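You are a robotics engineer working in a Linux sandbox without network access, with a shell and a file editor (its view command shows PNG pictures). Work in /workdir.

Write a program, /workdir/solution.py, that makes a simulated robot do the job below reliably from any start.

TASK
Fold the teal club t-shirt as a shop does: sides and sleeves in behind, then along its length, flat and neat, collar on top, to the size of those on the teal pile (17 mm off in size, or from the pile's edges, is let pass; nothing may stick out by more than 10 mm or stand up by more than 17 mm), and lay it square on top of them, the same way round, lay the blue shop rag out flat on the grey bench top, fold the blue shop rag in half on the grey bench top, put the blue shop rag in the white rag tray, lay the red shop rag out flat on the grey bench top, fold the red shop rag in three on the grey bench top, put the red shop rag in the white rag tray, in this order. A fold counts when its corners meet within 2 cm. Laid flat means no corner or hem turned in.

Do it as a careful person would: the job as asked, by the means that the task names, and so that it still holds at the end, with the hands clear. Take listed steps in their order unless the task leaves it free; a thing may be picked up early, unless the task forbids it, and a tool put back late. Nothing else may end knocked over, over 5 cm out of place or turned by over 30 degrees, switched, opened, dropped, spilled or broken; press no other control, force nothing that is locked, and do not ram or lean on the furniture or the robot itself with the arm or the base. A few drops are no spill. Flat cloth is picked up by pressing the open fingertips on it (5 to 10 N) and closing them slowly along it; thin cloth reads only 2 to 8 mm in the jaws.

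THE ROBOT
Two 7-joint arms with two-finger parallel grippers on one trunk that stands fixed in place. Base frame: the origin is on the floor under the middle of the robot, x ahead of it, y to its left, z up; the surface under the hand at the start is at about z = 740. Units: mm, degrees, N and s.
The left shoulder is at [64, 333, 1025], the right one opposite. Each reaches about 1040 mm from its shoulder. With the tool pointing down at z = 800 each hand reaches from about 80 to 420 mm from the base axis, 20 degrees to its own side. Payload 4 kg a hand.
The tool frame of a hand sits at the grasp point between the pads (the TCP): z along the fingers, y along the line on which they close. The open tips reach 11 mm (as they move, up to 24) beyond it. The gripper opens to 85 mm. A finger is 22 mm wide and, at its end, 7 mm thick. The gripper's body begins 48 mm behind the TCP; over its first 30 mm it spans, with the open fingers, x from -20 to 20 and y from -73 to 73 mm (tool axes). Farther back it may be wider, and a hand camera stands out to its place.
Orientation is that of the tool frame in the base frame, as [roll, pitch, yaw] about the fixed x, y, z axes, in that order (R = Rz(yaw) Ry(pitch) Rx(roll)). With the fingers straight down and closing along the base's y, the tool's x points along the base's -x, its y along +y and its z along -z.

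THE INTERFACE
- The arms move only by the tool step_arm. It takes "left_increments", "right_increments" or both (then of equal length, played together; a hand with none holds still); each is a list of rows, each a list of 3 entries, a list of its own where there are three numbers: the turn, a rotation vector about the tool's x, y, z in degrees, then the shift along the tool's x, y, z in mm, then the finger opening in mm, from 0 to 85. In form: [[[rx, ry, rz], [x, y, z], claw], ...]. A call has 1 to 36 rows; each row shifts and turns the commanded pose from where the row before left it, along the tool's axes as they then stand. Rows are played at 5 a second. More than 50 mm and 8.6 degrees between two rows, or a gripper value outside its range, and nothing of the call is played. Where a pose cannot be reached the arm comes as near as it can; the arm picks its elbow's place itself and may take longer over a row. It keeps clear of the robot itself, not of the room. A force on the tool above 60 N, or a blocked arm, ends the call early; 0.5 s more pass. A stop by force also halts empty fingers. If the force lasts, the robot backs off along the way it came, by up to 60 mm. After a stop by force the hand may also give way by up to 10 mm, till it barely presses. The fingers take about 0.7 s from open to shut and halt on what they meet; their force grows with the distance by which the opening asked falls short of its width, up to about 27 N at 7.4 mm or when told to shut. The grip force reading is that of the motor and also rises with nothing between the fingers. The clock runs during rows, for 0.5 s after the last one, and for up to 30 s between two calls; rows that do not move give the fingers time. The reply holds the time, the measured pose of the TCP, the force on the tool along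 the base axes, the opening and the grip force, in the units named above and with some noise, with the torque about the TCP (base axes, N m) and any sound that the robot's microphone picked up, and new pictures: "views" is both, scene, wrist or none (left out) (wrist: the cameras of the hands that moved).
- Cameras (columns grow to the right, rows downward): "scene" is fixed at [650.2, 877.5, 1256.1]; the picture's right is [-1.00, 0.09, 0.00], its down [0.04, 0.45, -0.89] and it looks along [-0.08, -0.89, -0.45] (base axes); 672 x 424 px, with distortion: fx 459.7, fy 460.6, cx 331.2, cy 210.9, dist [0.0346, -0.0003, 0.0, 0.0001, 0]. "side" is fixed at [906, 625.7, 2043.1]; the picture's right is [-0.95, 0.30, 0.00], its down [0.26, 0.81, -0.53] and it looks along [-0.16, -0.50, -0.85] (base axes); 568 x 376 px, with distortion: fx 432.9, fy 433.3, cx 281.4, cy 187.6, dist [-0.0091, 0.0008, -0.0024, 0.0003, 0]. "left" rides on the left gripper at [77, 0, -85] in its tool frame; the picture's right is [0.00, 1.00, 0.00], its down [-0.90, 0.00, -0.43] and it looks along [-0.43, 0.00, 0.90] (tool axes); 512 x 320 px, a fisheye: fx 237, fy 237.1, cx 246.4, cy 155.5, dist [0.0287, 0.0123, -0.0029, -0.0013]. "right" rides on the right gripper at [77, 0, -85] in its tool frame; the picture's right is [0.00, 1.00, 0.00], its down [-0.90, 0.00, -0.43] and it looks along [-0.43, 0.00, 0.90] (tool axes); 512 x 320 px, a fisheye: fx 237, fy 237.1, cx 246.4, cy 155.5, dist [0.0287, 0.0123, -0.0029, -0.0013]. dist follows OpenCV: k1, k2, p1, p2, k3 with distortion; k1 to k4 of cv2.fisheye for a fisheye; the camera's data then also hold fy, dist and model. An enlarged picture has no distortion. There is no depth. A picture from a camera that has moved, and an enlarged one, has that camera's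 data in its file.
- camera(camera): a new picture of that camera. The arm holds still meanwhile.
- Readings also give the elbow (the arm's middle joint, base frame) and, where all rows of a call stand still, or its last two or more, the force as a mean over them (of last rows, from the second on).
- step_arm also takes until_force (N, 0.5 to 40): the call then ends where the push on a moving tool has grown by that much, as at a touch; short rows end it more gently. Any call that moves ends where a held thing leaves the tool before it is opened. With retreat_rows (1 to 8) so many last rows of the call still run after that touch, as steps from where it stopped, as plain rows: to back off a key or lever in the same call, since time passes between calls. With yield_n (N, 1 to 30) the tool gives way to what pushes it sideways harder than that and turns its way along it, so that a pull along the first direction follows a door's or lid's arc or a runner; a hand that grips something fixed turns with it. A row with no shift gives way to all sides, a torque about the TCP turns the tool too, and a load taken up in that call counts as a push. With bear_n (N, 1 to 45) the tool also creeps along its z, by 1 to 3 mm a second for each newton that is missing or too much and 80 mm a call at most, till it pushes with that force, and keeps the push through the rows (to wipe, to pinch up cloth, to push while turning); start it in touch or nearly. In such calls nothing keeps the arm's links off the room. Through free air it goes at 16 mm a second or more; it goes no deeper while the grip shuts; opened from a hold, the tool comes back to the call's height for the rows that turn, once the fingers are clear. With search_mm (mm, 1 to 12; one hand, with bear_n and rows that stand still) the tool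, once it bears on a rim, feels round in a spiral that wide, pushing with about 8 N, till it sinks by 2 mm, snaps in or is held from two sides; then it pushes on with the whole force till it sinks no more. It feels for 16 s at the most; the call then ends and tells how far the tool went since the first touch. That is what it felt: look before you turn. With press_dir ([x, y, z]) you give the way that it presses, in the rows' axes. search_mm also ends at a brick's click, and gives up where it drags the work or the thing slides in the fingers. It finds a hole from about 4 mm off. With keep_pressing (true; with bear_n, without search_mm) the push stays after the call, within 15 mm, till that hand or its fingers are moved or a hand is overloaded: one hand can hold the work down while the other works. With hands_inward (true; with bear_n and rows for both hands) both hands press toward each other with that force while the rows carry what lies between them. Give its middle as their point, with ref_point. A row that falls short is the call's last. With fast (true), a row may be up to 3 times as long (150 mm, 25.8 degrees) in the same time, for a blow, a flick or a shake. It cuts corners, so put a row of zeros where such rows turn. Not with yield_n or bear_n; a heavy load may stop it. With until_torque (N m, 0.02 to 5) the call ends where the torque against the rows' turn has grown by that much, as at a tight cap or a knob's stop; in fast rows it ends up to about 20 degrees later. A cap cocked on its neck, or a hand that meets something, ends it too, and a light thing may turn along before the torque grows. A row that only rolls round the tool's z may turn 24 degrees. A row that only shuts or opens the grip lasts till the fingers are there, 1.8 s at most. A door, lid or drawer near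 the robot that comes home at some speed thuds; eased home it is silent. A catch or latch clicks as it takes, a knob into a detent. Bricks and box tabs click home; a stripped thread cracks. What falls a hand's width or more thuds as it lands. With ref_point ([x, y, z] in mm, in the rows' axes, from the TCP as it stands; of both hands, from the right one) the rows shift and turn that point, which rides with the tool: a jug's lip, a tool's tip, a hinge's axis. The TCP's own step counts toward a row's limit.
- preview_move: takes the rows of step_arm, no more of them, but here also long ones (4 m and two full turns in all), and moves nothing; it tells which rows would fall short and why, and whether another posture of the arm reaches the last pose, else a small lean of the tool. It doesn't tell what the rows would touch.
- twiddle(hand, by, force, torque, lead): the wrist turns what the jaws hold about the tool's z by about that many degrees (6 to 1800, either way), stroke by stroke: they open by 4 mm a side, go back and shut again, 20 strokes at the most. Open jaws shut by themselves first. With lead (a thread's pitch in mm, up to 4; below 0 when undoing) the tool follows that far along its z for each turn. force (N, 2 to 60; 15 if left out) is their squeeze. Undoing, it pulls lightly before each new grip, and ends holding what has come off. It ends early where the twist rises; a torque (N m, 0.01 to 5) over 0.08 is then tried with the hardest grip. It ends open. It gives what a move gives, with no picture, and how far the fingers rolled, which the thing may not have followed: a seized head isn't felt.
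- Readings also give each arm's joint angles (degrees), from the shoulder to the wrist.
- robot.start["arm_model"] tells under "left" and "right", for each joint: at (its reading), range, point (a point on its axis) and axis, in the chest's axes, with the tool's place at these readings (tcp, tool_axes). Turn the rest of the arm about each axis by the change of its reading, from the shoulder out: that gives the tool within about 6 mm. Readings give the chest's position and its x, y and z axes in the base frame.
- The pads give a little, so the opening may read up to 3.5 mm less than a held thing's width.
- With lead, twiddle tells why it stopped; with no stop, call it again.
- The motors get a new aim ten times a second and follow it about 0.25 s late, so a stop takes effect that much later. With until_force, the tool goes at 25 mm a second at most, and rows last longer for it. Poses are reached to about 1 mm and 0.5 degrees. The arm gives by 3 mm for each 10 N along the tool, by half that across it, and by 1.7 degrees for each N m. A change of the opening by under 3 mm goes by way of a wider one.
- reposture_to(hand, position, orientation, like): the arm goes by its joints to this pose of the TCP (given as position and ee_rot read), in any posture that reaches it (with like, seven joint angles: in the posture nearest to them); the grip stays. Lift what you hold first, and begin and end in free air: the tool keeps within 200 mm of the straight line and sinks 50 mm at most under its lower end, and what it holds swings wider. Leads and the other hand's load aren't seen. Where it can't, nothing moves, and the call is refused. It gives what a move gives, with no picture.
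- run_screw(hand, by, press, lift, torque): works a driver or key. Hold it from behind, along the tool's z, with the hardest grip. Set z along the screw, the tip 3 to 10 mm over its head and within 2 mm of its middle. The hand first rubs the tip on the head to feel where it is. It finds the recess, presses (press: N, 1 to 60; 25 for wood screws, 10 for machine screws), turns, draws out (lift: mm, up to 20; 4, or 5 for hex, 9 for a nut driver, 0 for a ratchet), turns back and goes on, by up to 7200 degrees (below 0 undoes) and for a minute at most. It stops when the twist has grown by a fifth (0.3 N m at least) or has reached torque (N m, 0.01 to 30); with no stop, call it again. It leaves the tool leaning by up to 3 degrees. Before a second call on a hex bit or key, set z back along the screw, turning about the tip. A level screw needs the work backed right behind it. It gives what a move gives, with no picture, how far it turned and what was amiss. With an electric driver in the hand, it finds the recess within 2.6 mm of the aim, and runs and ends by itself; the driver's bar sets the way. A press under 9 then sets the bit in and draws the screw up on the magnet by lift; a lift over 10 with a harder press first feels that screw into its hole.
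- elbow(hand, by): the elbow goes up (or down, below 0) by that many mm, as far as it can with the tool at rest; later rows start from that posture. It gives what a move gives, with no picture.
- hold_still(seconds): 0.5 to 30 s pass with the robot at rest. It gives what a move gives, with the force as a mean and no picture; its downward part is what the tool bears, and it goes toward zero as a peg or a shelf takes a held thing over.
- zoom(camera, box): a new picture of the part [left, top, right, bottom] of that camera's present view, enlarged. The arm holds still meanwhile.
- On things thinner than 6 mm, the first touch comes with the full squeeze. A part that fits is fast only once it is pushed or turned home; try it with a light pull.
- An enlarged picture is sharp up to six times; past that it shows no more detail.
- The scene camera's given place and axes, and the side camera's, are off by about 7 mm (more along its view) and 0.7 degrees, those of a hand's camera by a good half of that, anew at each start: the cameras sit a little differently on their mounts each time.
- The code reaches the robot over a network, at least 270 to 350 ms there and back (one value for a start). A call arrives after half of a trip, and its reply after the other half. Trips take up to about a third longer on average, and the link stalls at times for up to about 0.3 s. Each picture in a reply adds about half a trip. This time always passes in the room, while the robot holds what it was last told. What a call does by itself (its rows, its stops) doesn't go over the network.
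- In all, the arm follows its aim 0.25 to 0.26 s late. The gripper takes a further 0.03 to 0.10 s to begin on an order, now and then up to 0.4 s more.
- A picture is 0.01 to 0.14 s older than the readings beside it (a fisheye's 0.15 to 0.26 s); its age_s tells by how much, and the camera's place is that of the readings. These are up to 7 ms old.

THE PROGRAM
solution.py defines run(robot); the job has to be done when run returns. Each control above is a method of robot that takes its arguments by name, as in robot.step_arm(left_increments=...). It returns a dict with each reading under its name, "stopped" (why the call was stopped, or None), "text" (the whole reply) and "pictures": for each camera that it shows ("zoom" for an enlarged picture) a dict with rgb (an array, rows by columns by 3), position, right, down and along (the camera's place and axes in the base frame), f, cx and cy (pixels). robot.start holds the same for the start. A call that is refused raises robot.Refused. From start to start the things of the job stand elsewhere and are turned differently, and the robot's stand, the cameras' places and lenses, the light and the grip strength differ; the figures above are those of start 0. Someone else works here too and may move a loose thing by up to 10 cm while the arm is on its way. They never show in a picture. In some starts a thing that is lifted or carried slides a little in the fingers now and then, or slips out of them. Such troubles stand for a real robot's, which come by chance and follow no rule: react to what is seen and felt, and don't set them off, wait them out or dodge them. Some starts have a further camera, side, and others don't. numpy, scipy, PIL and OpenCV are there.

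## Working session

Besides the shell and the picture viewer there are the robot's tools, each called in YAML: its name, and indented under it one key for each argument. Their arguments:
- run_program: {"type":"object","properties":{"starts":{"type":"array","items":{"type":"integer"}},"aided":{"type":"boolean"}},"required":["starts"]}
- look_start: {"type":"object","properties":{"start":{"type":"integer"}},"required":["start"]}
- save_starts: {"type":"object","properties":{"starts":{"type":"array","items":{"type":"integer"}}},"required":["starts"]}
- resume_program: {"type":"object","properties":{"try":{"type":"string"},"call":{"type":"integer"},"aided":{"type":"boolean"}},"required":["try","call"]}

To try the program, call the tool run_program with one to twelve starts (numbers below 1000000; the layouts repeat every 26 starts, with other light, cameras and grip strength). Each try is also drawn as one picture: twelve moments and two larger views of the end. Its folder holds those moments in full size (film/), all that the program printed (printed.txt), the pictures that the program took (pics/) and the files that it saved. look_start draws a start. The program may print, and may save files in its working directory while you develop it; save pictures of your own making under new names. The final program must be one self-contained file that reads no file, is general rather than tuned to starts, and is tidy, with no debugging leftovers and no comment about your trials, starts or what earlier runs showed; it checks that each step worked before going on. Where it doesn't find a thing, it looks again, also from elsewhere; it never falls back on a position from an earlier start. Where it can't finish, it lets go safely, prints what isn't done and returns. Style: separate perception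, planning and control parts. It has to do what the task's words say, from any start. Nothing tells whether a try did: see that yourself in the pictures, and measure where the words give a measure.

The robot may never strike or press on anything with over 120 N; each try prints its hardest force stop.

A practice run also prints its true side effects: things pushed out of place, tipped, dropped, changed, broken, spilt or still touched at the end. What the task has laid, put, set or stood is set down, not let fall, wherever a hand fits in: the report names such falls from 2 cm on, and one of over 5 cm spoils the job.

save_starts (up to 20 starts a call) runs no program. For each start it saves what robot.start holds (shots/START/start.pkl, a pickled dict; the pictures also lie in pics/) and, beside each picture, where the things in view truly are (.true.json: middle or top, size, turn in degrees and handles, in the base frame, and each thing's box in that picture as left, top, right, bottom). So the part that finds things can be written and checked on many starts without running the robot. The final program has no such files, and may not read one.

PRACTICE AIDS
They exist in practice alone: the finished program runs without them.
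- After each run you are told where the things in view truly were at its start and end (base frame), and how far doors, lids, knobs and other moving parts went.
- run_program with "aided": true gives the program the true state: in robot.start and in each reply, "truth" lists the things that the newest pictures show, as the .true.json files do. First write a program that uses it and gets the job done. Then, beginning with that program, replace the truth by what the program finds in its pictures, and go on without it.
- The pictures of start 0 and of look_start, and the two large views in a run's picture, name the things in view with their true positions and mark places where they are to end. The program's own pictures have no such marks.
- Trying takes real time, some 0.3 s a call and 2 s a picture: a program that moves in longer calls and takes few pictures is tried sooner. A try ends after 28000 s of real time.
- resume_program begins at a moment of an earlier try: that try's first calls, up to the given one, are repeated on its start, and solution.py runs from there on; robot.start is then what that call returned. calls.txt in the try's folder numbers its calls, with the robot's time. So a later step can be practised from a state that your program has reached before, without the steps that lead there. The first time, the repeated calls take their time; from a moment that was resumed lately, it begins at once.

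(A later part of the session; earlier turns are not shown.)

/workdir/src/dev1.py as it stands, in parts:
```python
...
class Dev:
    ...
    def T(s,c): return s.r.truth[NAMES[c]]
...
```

```bash
cd /workdir; cat src/c_ctl.py src/see0.py
```

```text
# ======================================================================================
# Control
# ======================================================================================

class Body:
    """Moves the arms along poses, after checking the way against the joints and the room."""

    ROW_TURN = 8.2
    CALL_ROWS = 36

    def __init__(self, robot):
        self.robot = robot
        chest = np.array(robot.start["chest position"], float)
        self.arms = {h: Arm(robot.start["arm_model"][h], chest) for h in HANDS}
        self.reply = {}
        self.note(robot.start)
        self.opening = {h: min(85.0, self.width(h)) for h in HANDS}
        self.bench = 740.0
        self.y_range = [-490.0, 700.0]
        self.x_limit = 960.0

    # ---- readings
    def note(self, reply):
        self.reply.update(reply)
        return reply

    def joints(self, hand):
        return np.array(self.reply[hand + "_joint angles"], float)

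    def pose(self, hand):
        return self.arms[hand].pose_of(np.array(self.reply[hand + "_position"], float),
                                       self.reply[hand + "_ee_rot"], self.joints(hand))

    def width(self, hand):
        return float(self.reply[hand + "_width"])

    def force(self, hand):
        return np.array(self.reply[hand + "_force"], float)

    # ---- poses
    def easy(self, hand, xy, z, yaw=None):
        """A pose at this place that leans as far as the arm needs; by default it keeps its yaw."""
        return make_pose(xy, z, self.pose(hand)[3] if yaw is None else yaw, self.arms[hand].easy_lean(xy, z))

    def yaw_near(self, hand, xy, yaw, period=180.0):
        """Of the yaws that are alike, the one that leaves the last joint most play."""
        middle = self.arms[hand].mid_yaw(xy)
        return middle + wrap(yaw - middle, period)

    # ---- checking a way
    def spread(self, starts, ways, pace):
        """Cuts the ways of one or both hands into rows that keep step with each other."""
        rows = {h: [] for h in ways}
        last = dict(starts)
        count = len(next(iter(ways.values())))
        for i, step in enumerate(np.broadcast_to(pace, count)):
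            n = 1
            for h in ways:
                change = ways[h][i] - last[h]
                turn = math.hypot(change[3], length(change[4:]))
                n = max(n, math.ceil(length(change[:3]) / step - 1e-6), math.ceil(turn / self.ROW_TURN * 1.03))
            for h in ways:
                rows[h] += [last[h] + (ways[h][i] - last[h]) * k / n for k in range(1, n + 1)]
                last[h] = ways[h][i]
        return rows

    def room(self, centres, radii):
        """How far these balls keep from the walls, the bench and the robot's stand."""
        over_stand = np.maximum(centres[:, 0] - 185, centres[:, 2] - 900) - radii
        return min((centres[:, 1] - radii).min() - self.y_range[0], self.y_range[1] - (centres[:, 1] + radii).max(),
                   self.x_limit - (centres[:, 0] + radii).max(), over_stand.min(),
                   (centres[:-2, 2] - radii[:-2]).min() - self.bench, centres[-1, 2] - radii[-1] - self.bench)

    def gaps(self, balls):
        (a, ra), (b, rb) = balls["left"], balls["right"]
        apart = (np.linalg.norm(a[:, None] - b[None], axis=2) - ra[:, None] - rb[None]).min()
        return {h: min(self.room(*balls[h]), apart - 12) for h in HANDS}

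    def trace(self, ways, joints=None, starts=None):
        """The joint angles at the end of these ways, or None where they cannot be gone."""
        joints = {h: self.joints(h) for h in HANDS} | (joints or {})
        starts = {h: self.pose(h) for h in ways} | (starts or {})
        balls = {h: self.arms[h].balls(joints[h]) for h in HANDS}
        least = {h: min(0.0, gap - 3) for h, gap in self.gaps(balls).items()}
        rows = self.spread(starts, ways, 45)
        for i in range(len(next(iter(rows.values())))):
            for h in rows:
                joints[h] = self.arms[h].solve(joints[h], rows[h][i])
                if joints[h] is None:
                    return None
                balls[h] = self.arms[h].balls(joints[h])
            gaps = self.gaps(balls)
            if any(gaps[h] < least[h] for h in rows):
                return None
        return joints

    # ---- moving
    def play(self, rows, openings=None, **options):
        """Plays rows of poses; openings gives a hand one opening, or one for each row."""
        count = len(next(iter(rows.values())))
        claws = {h: np.broadcast_to((openings or {}).get(h, self.opening[h]), count) for h in rows}
        for first in range(0, count, self.CALL_ROWS):
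            calls = {}
            for h in rows:
                last = self.pose(h) if first == 0 else rows[h][first - 1]
                steps = []
                for pose, claw in list(zip(rows[h], claws[h]))[first:first + self.CALL_ROWS]:
                    axes = tool_axes(last)
                    turn = np.degrees(turn_vector(axes.T @ tool_axes(pose)))
                    steps.append([turn.round(3).tolist(), (axes.T @ (pose[:3] - last[:3])).round(3).tolist(),
                                  round(float(claw), 2)])
                    last = pose
                calls[h + "_increments"] = steps
                self.opening[h] = steps[-1][2]
            reply = self.note(self.robot.step_arm(**calls, **options))
            if reply["stopped"]:
                break
        return reply

    def follow(self, ways, pace=45.0, openings=None, **options):
        """Goes through the poses on straight lines."""
        return self.play(self.spread({h: self.pose(h) for h in ways}, ways, pace), openings, **options)

    def reposture(self, hand, pose, joints):
        angles = Rotation.from_matrix(tool_axes(pose)).as_euler("xyz", degrees=True)
        try:
            self.note(self.robot.reposture_to(hand=hand, position=pose[:3].tolist(), orientation=angles.tolist(),
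                                              like=joints.tolist()))
        except self.robot.Refused:
            return False
        return True

    def postures(self, hand, pose):
        found = (self.arms[hand].natural(pose, swivel) for swivel in (0, 35, -35, 70, -70))
        return [joints for joints in found if joints is not None]

    def prepare(self, ways):
        """Makes these ways passable, if need be by swinging the elbows first."""
        if self.trace(ways):
            return True
        choices = {h: [None] + self.postures(h, self.pose(h)) if h in ways else [None] for h in HANDS}
        pairs = [(i + k, i, k) for i in range(len(choices["left"])) for k in range(len(choices["right"]))]
        for _, i, k in sorted(pairs)[1:]:
            chosen = {h: q for h, q in zip(HANDS, (choices["left"][i], choices["right"][k])) if q is not None}
            gaps = self.gaps({h: self.arms[h].balls(chosen.get(h, self.joints(h))) for h in HANDS})
            if all(gaps[h] > 0 for h in chosen) and self.trace(ways, chosen):
                for h, joints in chosen.items():
                    self.reposture(h, self.pose(h), joints)
                return bool(self.trace(ways))
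        return False

    def go(self, ways, pace=45.0, openings=None, **options):
        """Follows ways after checking them, and checks that their end was reached."""
        if not self.prepare(ways):
            raise Trouble("the arms cannot go this way")
        reply = self.follow(ways, pace, openings, **options)
        if not reply["stopped"] and any(length(self.pose(h)[:3] - ways[h][-1][:3]) > 12 for h in ways):
            raise Trouble("an arm fell short")
        return reply

    def picture(self, camera):
        return self.note(self.robot.camera(camera=camera))["pictures"][camera]

    def enlarged(self, camera, box):
        return self.note(self.robot.zoom(camera=camera, box=[int(v) for v in box]))["pictures"]["zoom"]

BENCH=740.0
class View:
    def __init__(s,pic):
        s.rgb=pic['rgb'];s.c=np.array(pic['position'],float)
        s.R=np.array([pic['right'],pic['down'],pic['along']],float)
        s.f=pic['f'];s.fy=pic.get('fy',pic['f']);s.cx=pic['cx'];s.cy=pic['cy']
        s.model=pic.get('model');s.d=np.array(pic.get('dist',np.zeros(5)),float)
    def project(s,P):
        v=(np.asarray(P,float)-s.c)@s.R.T
        x,y,z=v[...,0],v[...,1],v[...,2]
        if s.model=='fisheye':
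            r=np.hypot(x,y)+1e-9;t=np.arctan2(r,z);t2=t*t;d=s.d
            k=t*(1+t2*(d[0]+t2*(d[1]+t2*(d[2]+t2*d[3]))))/r
            a,b=x*k,y*k;bad=t>1.1
        else:
            bad=z<1;z=np.maximum(z,1);a,b=x/z,y/z;r2=a*a+b*b;d=s.d
            k=1+r2*(d[0]+r2*(d[1]+r2*d[4]));bad=bad|(r2>2)
            a,b=a*k+2*d[2]*a*b+d[3]*(r2+2*a*a),b*k+d[2]*(r2+2*b*b)+2*d[3]*a*b
        return np.stack([np.where(bad,-1e4,a*s.f+s.cx),np.where(bad,-1e4,b*s.fy+s.cy)],-1)
    def ortho(s,box,res=1.0,z=None):
        x0,x1,y0,y1=box
        X,Y=np.meshgrid(np.arange(x1,x0,-res),np.arange(y1,y0,-res),indexing='ij')
        uv=s.project(np.stack([X,Y,np.full_like(X,BENCH+2 if z is None else z)],-1)).astype(np.float32)
        return cv2.remap(s.rgb,uv[...,0],uv[...,1],cv2.INTER_CUBIC)
def masks(rgb):
    f=cv2.GaussianBlur(rgb.astype(np.float32),(0,0),1.0)+4
    a=np.log(f[...,0]/f[...,1]);b=np.log(f[...,2]/f[...,1])
    return dict(teal=(a<-0.42)&(b<0.2),blue=(b>0.25)&(a<-0.05),red=(a>0.6))
```

```bash
cd /workdir; cat src/dev1.py exp/e6.py; cat tools/grid.py tools/mont.py; cat src/dev_starts.py | head -10
```

```text
import pickle,traceback
np.set_printoptions(precision=1,suppress=True,linewidth=150)
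NAMES=dict(teal='teal club t-shirt',blue='blue shop rag',red='red shop rag')
BOX=(200,900,-400,500)
LOG=open('log.txt','w')
def log(*a): print(*a,file=LOG,flush=True)
def px(p,res=1.0): return (int((BOX[3]-p[1])/res),int((BOX[1]-p[0])/res))
class Spy:
    def __init__(s,r): s.r=r;s.start=r.start;s.Refused=r.Refused;s.n=0;s.truth={t['name']+('_top' if 'top' in t else ''):t for t in r.start.get('truth',[])}
    def __getattr__(s,name):
        def f(**k):
            t=time.time();rep=getattr(s.r,name)(**k);s.n+=1
            for th in rep.get('truth') or []: s.truth[th['name']+('_top' if 'top' in th else '')]=th
            hs=[h for h in HANDS if h+'_increments' in k or k.get('hand')==h]
            odd=[l[:150] for l in rep['text'].split('\n') if ':' not in l[:24] and 'allow a turn' not in l]
            log('  #%d'%s.n,name,len(k.get(hs[0]+'_increments',[])) if hs else k,{a:b for a,b in k.items() if a in('bear_n','until_force','fast')} or '','real %.1f'%(time.time()-t),'t',rep.get('t'),*['%s %s F%s w%s g%s'%(h[0],rep[h+'_position'],rep[h+'_force'],rep[h+'_width'],rep[h+'_gripper_force']) for h in hs if h+'_position' in rep],*odd)
            return rep
        return f
class Dev:
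    def __init__(s,robot):
        s.start=STARTS.get(tuple(int(v) for v in robot.start['pictures'].get('scene',{'position':[0,0]})['position'][:2]))
        s.r=Spy(robot);s.B=Body(s.r);s.n=0
        s.off=s.r.truth['grey bench top_top']['top'][1]+10 if 'grey bench top_top' in s.r.truth else 0
        s.B.y_range[0]=-600+s.off
    def T(s,c): return s.r.truth[NAMES[c]]
    def park_pose(s,h): return s.B.easy(h,(400,SIDE[h]*380),1080,s.B.yaw_near(h,(400,SIDE[h]*380),180))
    def travel(s,goals,openings=None,z=900):
        B=s.B;ways={}
        for h,g in goals.items():
            p=B.pose(h);a=B.easy(h,p[:2],max(z,p[2])) if p[2]<z else p
            b=B.easy(h,g[:2],max(z,g[2]),g[3]) if g[2]<z else g
            ways[h]=[a,b,g]
        if B.prepare(ways): return B.go(ways,openings=openings)
        for h in ways:
            if not B.prepare({h:ways[h]}):
                B.go({h:ways[h][:1]})
                for q in B.postures(h,ways[h][1]):
                    if B.reposture(h,ways[h][1],q): break
                B.go({h:ways[h][2:]},openings=openings)
            else: B.go({h:ways[h]},openings=openings)
    def look_pose(s,h,xy,height=520):
        B=s.B;yaw=180;lean=np.array([10.,0])
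        p=make_pose(xy,0,yaw,lean);p[:3]=np.array([xy[0],xy[1],740+height])-tool_axes(p)@CAMERA_ON_TOOL
        e=B.arms[h].easy_lean(p[:2],p[2])
        if length(e)>14:
            p[4:]=e; p[:3]=np.array([xy[0],xy[1],740+height])-tool_axes(p)@CAMERA_ON_TOOL
        return p
    def look(s,h,c,tag='',zoom=False):
        v=View(s.B.picture(h));o=v.ortho(BOX,1.0);m=masks(o)[c].astype(np.uint8)
        t=s.T(c);log('T',tag,t['own_corners'],t.get('neck'),t['lies_open'],t['top_z'])
        n,lab,st,cen=cv2.connectedComponentsWithStats(m)
        cp=np.array(px(t['centre']))
        k=min([i for i in range(1,n) if st[i,4]>1800],key=lambda i:np.linalg.norm(cen[i]-cp))
        r,cc=np.nonzero(lab==k);P=np.c_[BOX[1]-r*1.0,BOX[3]-cc*1.0]
        if zoom:
            uv=v.project(np.c_[P,np.full(len(P),742)]);lo=np.maximum(uv.min(0)-10,0);hi=np.minimum(uv.max(0)+10,[511,319])
            z=View(s.B.enlarged(h,[*lo,*hi]));oz=z.ortho(BOX,1.0);ok=cv2.erode((oz.max(2)>0).astype(np.uint8),np.ones((5,5)))>0;o[ok]=oz[ok]
        im=o[:,:,::-1].copy()
        for i,p in enumerate(t['own_corners']+([t['neck']] if 'neck' in t else [])):
            cv2.circle(im,px(p),4,(0,255,255),1);cv2.putText(im,str(i),px(p),0,0.6,(0,255,255),1)
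        s.n+=1;cv2.imwrite('o%02d.png'%s.n,im)
        return P
    def pinch_pose(s,h,xy,closing,w,clear=12):
        B=s.B;yaw=B.yaw_near(h,xy,closing-90);along=direction(yaw)
        for tilt in (0,15,-15,30,-30,45,-45):
            p=make_pose(xy,0,yaw,tilt*along);p[:3]=np.array([xy[0],xy[1],B.bench+clear+11*abs(math.sin(math.radians(tilt)))])-tool_axes(p)[:,2]*tip_reach(w)
            span=B.arms[h].upright(p)[4]
            if 255<span<718 and B.arms[h].natural(p) is not None: return p
        raise Trouble('no pinch pose %s %s'%(h,xy))
    def pinch(s,spots,w=45,force=7,mode='bear',rows=3):
        B=s.B;G={h:s.pinch_pose(h,xy,c,w,14) for h,(xy,c) in spots.items()}
        s.travel(G,{h:w for h in G},z=860)
        G={h:B.pose(h) for h in G}
        op=[w]*3+[w*(1-i/rows) for i in range(1,rows+1)]+[0]
        if mode=='bear':
            B.play({h:[G[h]]*len(op) for h in G},{h:op for h in G},bear_n=force)
        else:
            op=[w]*4+[w*(1-i/rows) for i in range(1,rows+1)]+[0,0]
            B.play({h:[G[h]+[0.3*(i%2),0,-min(i+1,3)*3.5,0,0,0] for i in range(len(op))] for h in G},{h:op for h in G},bear_n=force)
    def release(s,hs,w=50):
        B=s.B;G={h:B.pose(h) for h in hs}
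        B.play({h:[G[h]+[0,0,z,0,0,0] for z in (1,2,3,4,14,40,80)] for h in G},{h:w for h in G})
    def lay1(s,h,a,b,L):
        """hang above a, lay toward b"""
        B=s.B;a=np.array(a,float);b=np.array(b,float);p=B.pose(h)
        yaw=p[3]+np.clip(B.arms[h].mid_yaw((a+b)/2)-p[3],-60,60)
        B.go({h:[B.easy(h,p[:2],880),B.easy(h,a,760+L,yaw),B.easy(h,a+(b-a)*0.8,810,yaw),B.easy(h,b,785,yaw)]})
    def lay2(s,L,y,x0=720,x1=300,stretch=200,force=2,pace=45,top=None):
        B=s.B;P={h:B.pose(h) for h in HANDS};v=P['left'][:2]-P['right'][:2];d=length(v);turn=wrap(90-heading(v))
        yaw={h:P[h][3]+turn for h in HANDS}
        def at(x,z,d): return {h:B.easy(h,(x,y+SIDE[h]*d/2),z,yaw[h]) for h in HANDS}
        def ways(l): return {h:[w[h] for w in l] for h in HANDS}
        top=760+L
        B.go(ways([{h:B.easy(h,P[h][:2],860) for h in HANDS},at(520,top,d-20)]))
        B.go(ways([at(520,top,d+stretch)]),pace=5,until_force=force)
        d=length(B.pose('left')[:2]-B.pose('right')[:2])-8;log('span',d)
        B.go(ways([at(x0,top,d),at(x0+(x1-x0)*0.8,800,d),at(x1,775,d)]),pace=pace)
        return d
def run(robot):
    try: main(robot)
    except Exception: log(traceback.format_exc());print(traceback.format_exc()[-300:])
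def cam_pose(B,h,xy,height,yaw=None):
    arm=B.arms[h]
    yaw=180 if yaw is None else yaw
    lean=-10*direction(yaw)
    for _ in range(3):
        p=make_pose(xy,0,yaw,lean);p[:3]=np.array([xy[0],xy[1],B.bench+height])-tool_axes(p)@CAMERA_ON_TOOL
        _,_,_,bend,span=arm.upright(p)
        if bend<108 and 260<span<715: break
        e=arm.easy_lean(p[:2],p[2]);out=unit(p[:2]-arm.shoulder[:2])
        lean=lean+out*((e-lean)@out)
    return p
def main(robot):
    D=Dev(robot);B=D.B;pics=[]
    B.y_range[0]=-490
    D.travel({h:D.park_pose(h) for h in HANDS},z=1000)
    for h in HANDS:
        sg=SIDE[h]
        L=[((480,-330 if h=='right' else 480),540,180),((520,sg*80),540,180),((600,sg*150),480,180+sg*-80),((640,sg*150),260,180-sg*100),((640,sg*130),260,180+sg*60),((660,sg*150),260,180)]
        for xy,z,yaw in L:
            D.travel({h:cam_pose(B,h,xy,z,yaw)});pics.append((h,'cal',B.picture(h)))
        if h=='left':
            c=D.r.truth.get('folded club t-shirt',{'centre':[380,450+D.off]})['centre']
            for dx,dy in ((0,0),(20,-140)):
                D.travel({h:cam_pose(B,h,(c[0]+dx+40,c[1]+dy),480)});v=View(B.picture(h))
                tr=[t for t in B.reply['truth'] if t['name'].startswith('folded')]
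                uv=v.project([c[0],c[1],780]);pics.append((h,'pile',B.enlarged(h,[uv[0]-90,max(0,uv[1]-90),uv[0]+90,uv[1]+90])))
        else:
            c=D.r.truth['white rag tray']['centre']
            D.travel({h:cam_pose(B,h,(c[0]+50,max(c[1],-380)),480)});pics.append((h,'tray',B.picture(h)))
        D.travel({h:D.park_pose(h)})
    pickle.dump(dict(pics=pics,truth=D.r.truth,pile=tr),open('data.pkl','wb'))
import sys,glob,cv2,numpy as np
# grid.py run scale pattern starts...
run,sc,pat=sys.argv[1],float(sys.argv[2]),sys.argv[3]
rows=[]
for s in sys.argv[4:]:
    ims=[]
    for f in sorted(glob.glob(f'runs/{run}_start{s}/{pat}')):
        im=cv2.resize(cv2.imread(f),None,fx=sc,fy=sc,interpolation=cv2.INTER_AREA);cv2.putText(im,s+':'+f.split('/')[-1][:-4],(4,14),0,0.5,(0,255,255),1);ims.append(im)
    if ims:
        H=max(i.shape[0] for i in ims)
        rows.append(np.hstack([np.pad(i,((0,H-i.shape[0]),(0,2),(0,0))) for i in ims]))
W=max(r.shape[1] for r in rows)
cv2.imwrite('out/m.png',np.vstack([np.pad(r,((0,2),(0,W-r.shape[1]),(0,0))) for r in rows]))
import sys,cv2,numpy as np
# mont.py out cols scale files...
out,cols,sc=sys.argv[1],int(sys.argv[2]),float(sys.argv[3])
ims=[]
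for f in sys.argv[4:]:
    im=cv2.imread(f); im=cv2.resize(im,None,fx=sc,fy=sc,interpolation=cv2.INTER_AREA if sc<1 else cv2.INTER_CUBIC)
    cv2.putText(im,f.split('/')[-1][:-4],(4,14),0,0.5,(0,255,255),1); ims.append(im)
H=max(i.shape[0] for i in ims);W=max(i.shape[1] for i in ims)
rows=(len(ims)+cols-1)//cols
M=np.zeros((rows*H,cols*W,3),np.uint8)
for k,i in enumerate(ims): M[k//cols*H:k//cols*H+i.shape[0],k%cols*W:k%cols*W+i.shape[1]]=i
cv2.imwrite(out,M)
STARTS={(650, 877): 0, (368, 1019): 1, (719, 995): 2, (594, 866): 3, (836, 913): 4, (213, 876): 5, (208, 975): 6, (867, 913): 7, (447, 957): 8, (177, 936): 9, (176, 955): 10, (202, 929): 11, (178, 833): 12, (740, 1307): 13, (849, 968): 14, (179, 947): 15, (169, 953): 16, (917, 1321): 17, (745, 1362): 18, (475, 999): 19, (899, 794): 20, (208, 984): 21, (224, 900): 22, (727, 995): 23, (889, 908): 24, (410, 1022): 25}
```

```bash
cd /workdir; ls shots/0 shots/0/pics start0/pics; python3 - <<'E'
import pickle,json
d=pickle.load(open('runs/008_start0/data.pkl','rb'))
for k,v in d['truth'].items(): print(k,v)
print(d['pile'])
for h,t,p in d['pics'][:2]: print(h,t,{k:(v if k!='rgb' else v.shape) for k,v in p.items()})
E
python3 tools/mont.py out/m.png 2 1.2 shots/0/pics/*.png
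```

```text
shots/0:
pics
start.pkl

shots/0/pics:
000_left.json
000_left.png
000_left.true.json
000_right.json
000_right.png
000_right.true.json
000_scene.json
000_scene.png
000_scene.true.json
000_side.json
000_side.png
000_side.true.json

start0/pics:
000_left.json
000_left.png
000_right.json
000_right.png
000_scene.json
000_scene.png
000_side.json
000_side.png
teal club t-shirt {'name': 'teal club t-shirt', 'centre': [408.0, 25.0, 772.0], 'corners': [[294.0, -33.0, 748.0], [372.0, -78.0, 742.0], [500.0, 104.0, 743.0], [449.0, 130.0, 744.0]], 'top_z': 851.0, 'own_corners': [[396.0, 103.0, 741.0], [411.0, 32.0, 741.0], [314.0, -33.0, 741.0], [479.0, 86.0, 741.0]], 'lies_open': 0.21, 'neck': [393.0, -61.0, 745.0]}
blue shop rag {'name': 'blue shop rag', 'centre': [627.0, 401.0, 756.0], 'corners': [[517.0, 431.0, 754.0], [551.0, 303.0, 741.0], [712.0, 366.0, 741.0], [697.0, 476.0, 741.0]], 'top_z': 791.0, 'own_corners': [[677.0, 325.0, 741.0], [665.0, 438.0, 741.0], [523.0, 416.0, 741.0], [551.0, 303.0, 741.0]], 'lies_open': 0.31}
grey bench top_top {'name': 'grey bench top', 'top': [610.0, -10.0, 740.0], 'size': [1220.0, 820.0], 'yaw': -90.0}
white rag tray_top {'name': 'white rag tray', 'top': [341.0, -432.0, 744.0], 'size': [320.0, 190.0], 'yaw': -89.0}
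red shop rag {'name': 'red shop rag', 'centre': [587.0, -444.0, 761.0], 'corners': [[515.0, -418.0, 741.0], [566.0, -508.0, 752.0], [705.0, -503.0, 752.0], [583.0, -366.0, 757.0]], 'top_z': 800.0, 'own_corners': [[574.0, -444.0, 741.0], [520.0, -406.0, 761.0], [517.0, -448.0, 768.0], [705.0, -503.0, 752.0]], 'lies_open': 0.22}
white rag tray {'name': 'white rag tray', 'centre': [341.0, -432.0, 754.0], 'size': [330.0, 200.0, 28.0], 'yaw': -89.0, 'tilt': 0, 'foot_top_z': [740.0, 768.0]}
folded club t-shirt {'name': 'folded club t-shirt', 'centre': [380.0, 445.0, 750.0], 'size': [189.0, 229.0, 21.0], 'yaw': -80.0, 'tilt': 0, 'foot_top_z': [738.0, 762.0]}
[{'name': 'folded club t-shirt', 'centre': [369.0, 433.0, 771.0], 'size': [189.0, 229.0, 21.0], 'yaw': -77.0, 'tilt': 0, 'foot_top_z': [761.0, 782.0]}, {'name': 'folded club t-shirt', 'centre': [380.0, 445.0, 750.0], 'size': [189.0, 229.0, 21.0], 'yaw': -80.0, 'tilt': 0, 'foot_top_z': [738.0, 762.0]}]
left cal {'position': array([ 480.5,  481. , 1280.2]), 'right': array([-0.0022, -1.    ,  0.0056]), 'down': array([-0.9627,  0.0037,  0.2705]), 'along': array([-0.2705, -0.0048, -0.9627]), 'f': 237.0, 'cx': 246.4, 'cy': 155.5, 'fy': 237.1, 'dist': array([ 0.0287,  0.0123, -0.0029, -0.0013]), 'model': 'fisheye', 'age_s': 0.168, 'rgb': (320, 512, 3)}
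left cal {'position': array([ 519.1,   83.3, 1278. ]), 'right': array([ 0.0028, -1.    ,  0.001 ]), 'down': array([-0.9632, -0.0024,  0.2686]), 'along': array([-0.2686, -0.0016, -0.9632]), 'f': 237.0, 'cx': 246.4, 'cy': 155.5, 'fy': 237.1, 'dist': array([ 0.0287,  0.0123, -0.0029, -0.0013]), 'model': 'fisheye', 'age_s': 0.192, 'rgb': (320, 512, 3)}
```

View /workdir/out/m.png

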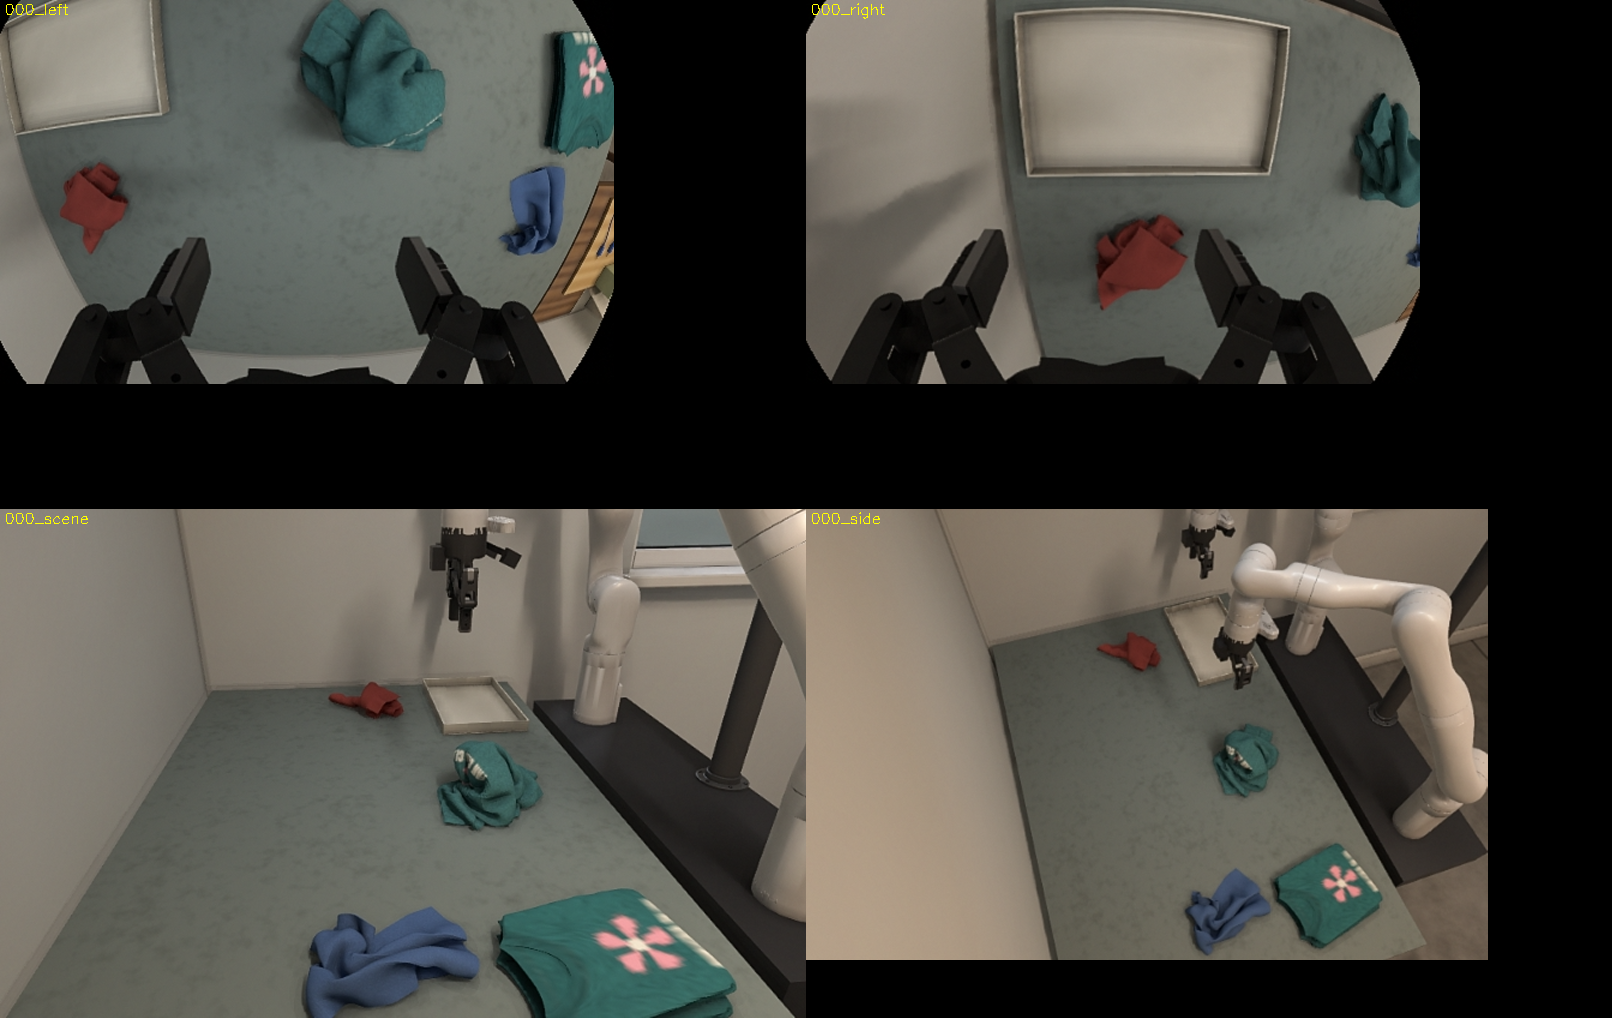

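```bash
cd /workdir; cat > tools/dd.py <<'E'
import pickle,sys,cv2,numpy as np
s=sys.argv[1]
d=pickle.load(open(f'runs/008_start{s}/data.pkl','rb'))
ims=[cv2.resize(p['rgb'][:,:,::-1],(512,320)) if p['rgb'].shape[0]!=320 else p['rgb'][:,:,::-1] for h,t,p in d['pics']]
while len(ims)%4: ims.append(np.zeros_like(ims[0]))
cv2.imwrite('out/m.png',np.vstack([np.hstack(ims[i:i+4]) for i in range(0,len(ims),4)]))
E
python3 tools/dd.py 3
```

```text
(no output)
```

View /workdir/out/m.png

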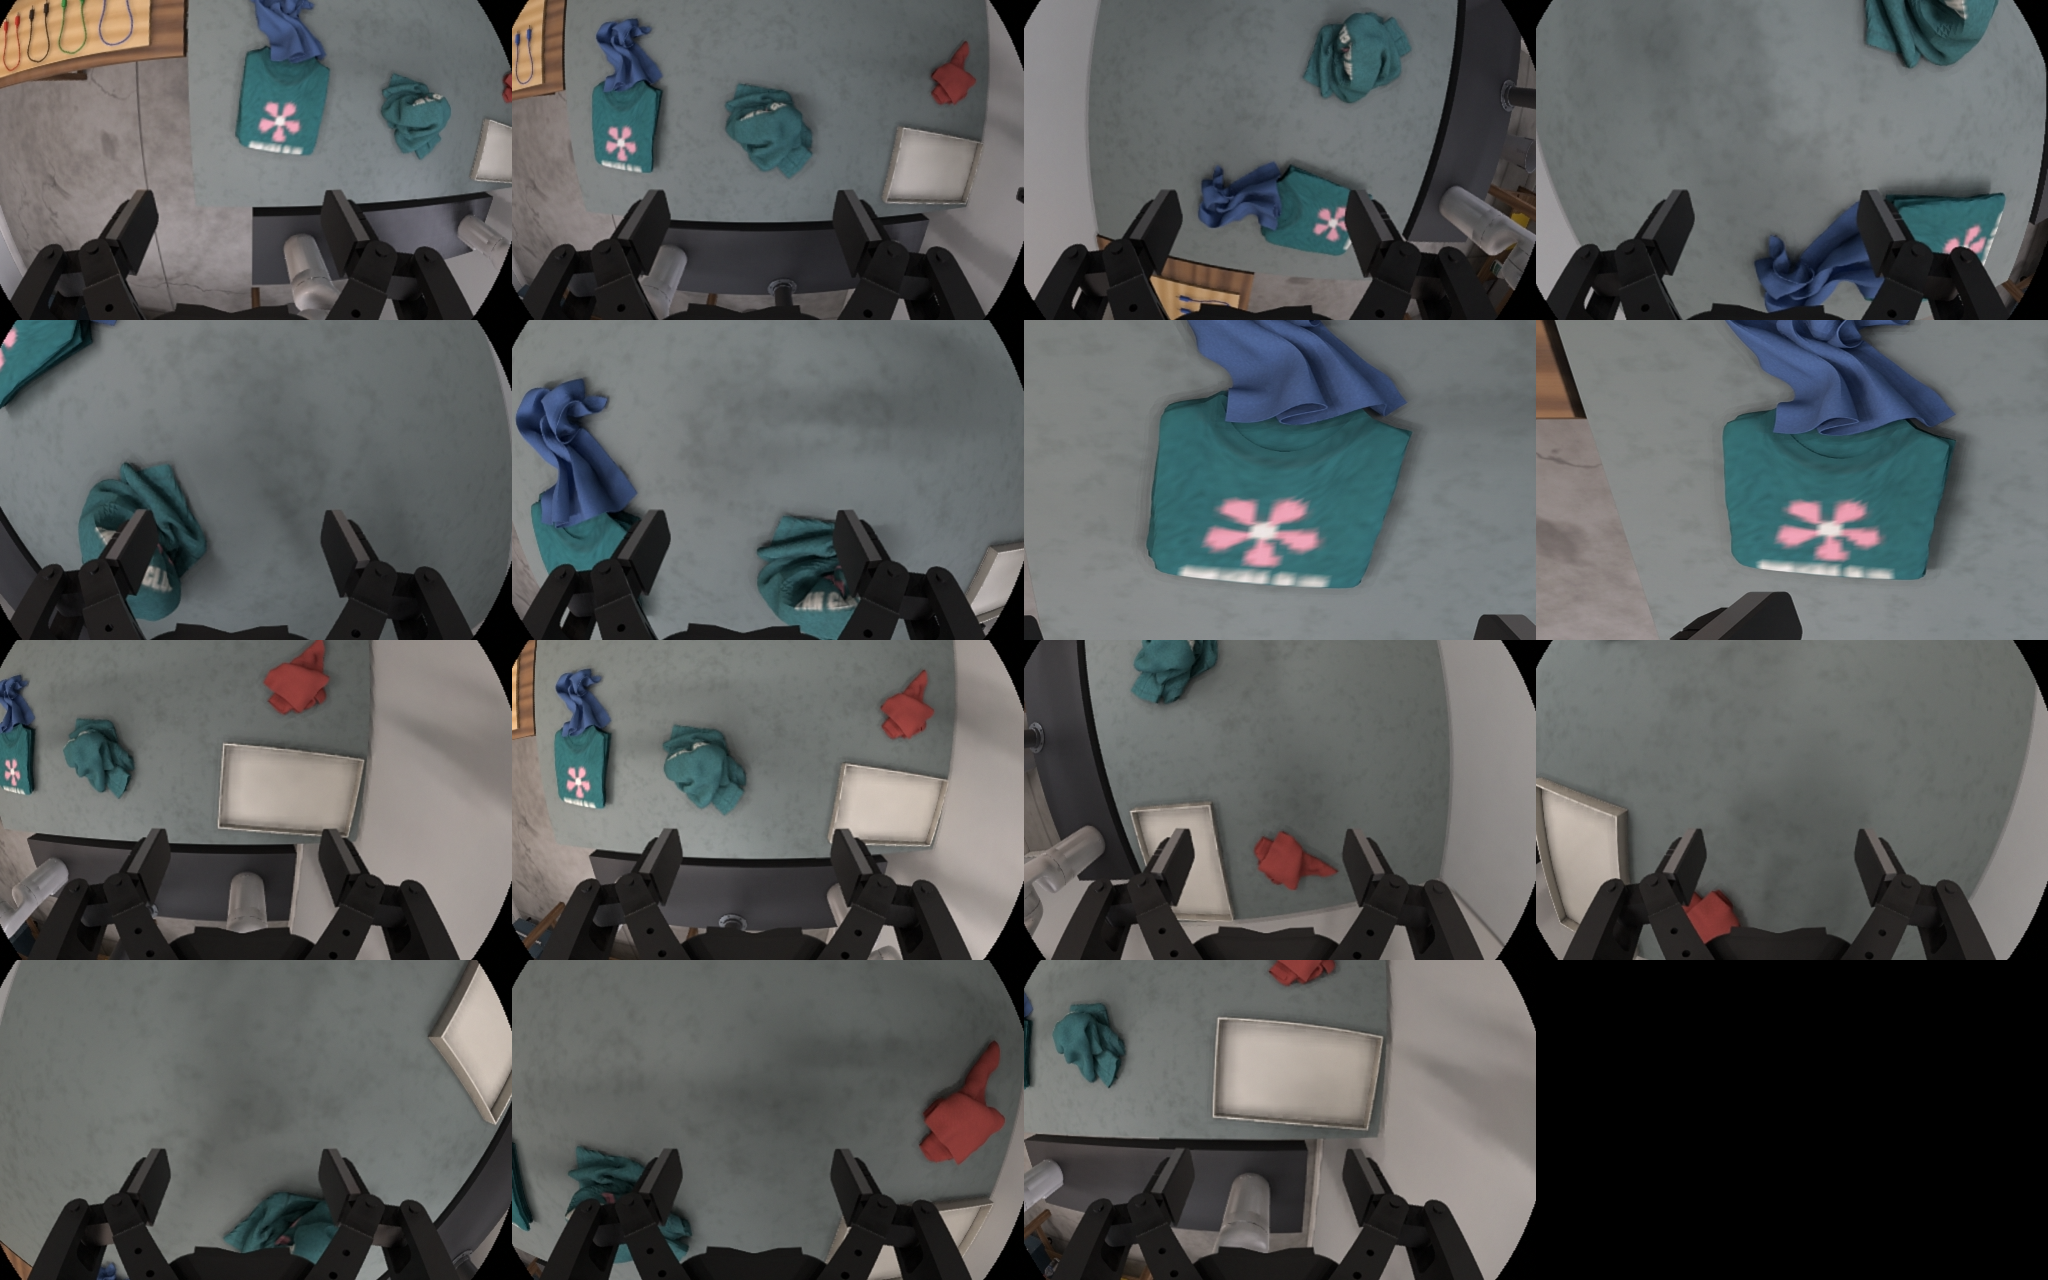

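```bash
cd /workdir; python3 - <<'E'
import pickle,numpy as np
from scipy.spatial.transform import Rotation as R
np.set_printoptions(precision=2,suppress=True,linewidth=170)
for s in range(0,26,2):
    d=pickle.load(open(f'shots/{s}/start.pkl','rb'))
    o=[]
    for h in('left','right'):
        p=d['pictures'][h];A=R.from_euler('xyz',d[h+'_ee_rot'],degrees=True).as_matrix()
        o+=[A.T@(p['position']-np.array(d[h+'_position'])),A.T@p['along'],p['f'],p['cx'],p['cy'],p['rgb'].shape[:2]]
    print(s,*o,list(d['pictures']))
E
```

```text
0 [ 77.9   0.7 -85. ] [-0.43 -0.    0.9 ] 237.0 246.4 155.5 (320, 512) [ 76.6   0.  -85.1] [-0.43 -0.    0.9 ] 237.0 246.4 155.5 (320, 512) ['scene', 'right', 'left', 'side']
2 [ 76.9  -0.9 -84.7] [-0.43 -0.    0.9 ] 237.0 246.4 155.5 (320, 512) [ 76.65   0.15 -84.77] [-0.43  0.    0.9 ] 237.0 246.4 155.5 (320, 512) ['scene', 'right', 'left', 'side']
4 [ 77.8  -1.4 -84.9] [-0.43  0.    0.9 ] 237.0 246.4 155.5 (320, 512) [ 76.45   0.13 -85.03] [-0.43 -0.    0.9 ] 237.0 246.4 155.5 (320, 512) ['scene', 'right', 'left', 'side']
6 [ 75.9   0.4 -85. ] [-0.43 -0.    0.9 ] 237.0 246.4 155.5 (320, 512) [ 76.9    0.33 -85.2 ] [-0.43 -0.    0.9 ] 237.0 246.4 155.5 (320, 512) ['scene', 'right', 'left', 'side']
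8 [ 77.3   -1.07 -85.  ] [-0.43  0.    0.9 ] 237.0 246.4 155.5 (320, 512) [ 76.6   0.2 -85.3] [-0.43  0.    0.9 ] 237.0 246.4 155.5 (320, 512) ['scene', 'right', 'left', 'side']
10 [ 76.3  -1.3 -84.9] [-0.43 -0.    0.9 ] 237.0 246.4 155.5 (320, 512) [ 77.9    0.44 -84.5 ] [-0.43 -0.    0.9 ] 237.0 246.4 155.5 (320, 512) ['scene', 'right', 'left', 'side']
12 [ 77.2   1.1 -84.8] [-0.43  0.    0.9 ] 237.0 246.4 155.5 (320, 512) [ 76.8  -0.2 -85.1] [-0.43  0.    0.9 ] 237.0 246.4 155.5 (320, 512) ['scene', 'right', 'left', 'side']
14 [ 77.    1.2 -85. ] [-0.43  0.    0.9 ] 237.0 246.4 155.5 (320, 512) [ 77.2  -0.2 -85.1] [-0.43  0.    0.9 ] 237.0 246.4 155.5 (320, 512) ['scene', 'right', 'left', 'side']
16 [ 76.1  -0.4 -84.8] [-0.43  0.    0.9 ] 237.0 246.4 155.5 (320, 512) [ 77.   -0.  -85.2] [-0.43  0.    0.9 ] 237.0 246.4 155.5 (320, 512) ['scene', 'right', 'left', 'side']
18 [ 75.9  -0.8 -84.9] [-0.43 -0.    0.9 ] 237.0 246.4 155.5 (320, 512) [ 76.6   0.3 -85.1] [-0.43 -0.    0.9 ] 237.0 246.4 155.5 (320, 512) ['scene', 'right', 'left', 'side']
20 [ 76.6    0.93 -84.9 ] [-0.43  0.    0.9 ] 237.0 246.4 155.5 (320, 512) [ 76.9    0.13 -84.7 ] [-0.43  0.    0.9 ] 237.0 246.4 155.5 (320, 512) ['scene', 'right', 'left', 'side']
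22 [ 75.9   0.7 -84.9] [-0.43 -0.    0.9 ] 237.0 246.4 155.5 (320, 512) [ 77.  -0. -85.] [-0.43 -0.    0.9 ] 237.0 246.4 155.5 (320, 512) ['scene', 'right', 'left', 'side']
24 [ 76.2   0.8 -84.8] [-0.43 -0.    0.9 ] 237.0 246.4 155.5 (320, 512) [ 77.   -0.2 -84.8] [-0.43 -0.    0.9 ] 237.0 246.4 155.5 (320, 512) ['scene', 'right', 'left', 'side']
```

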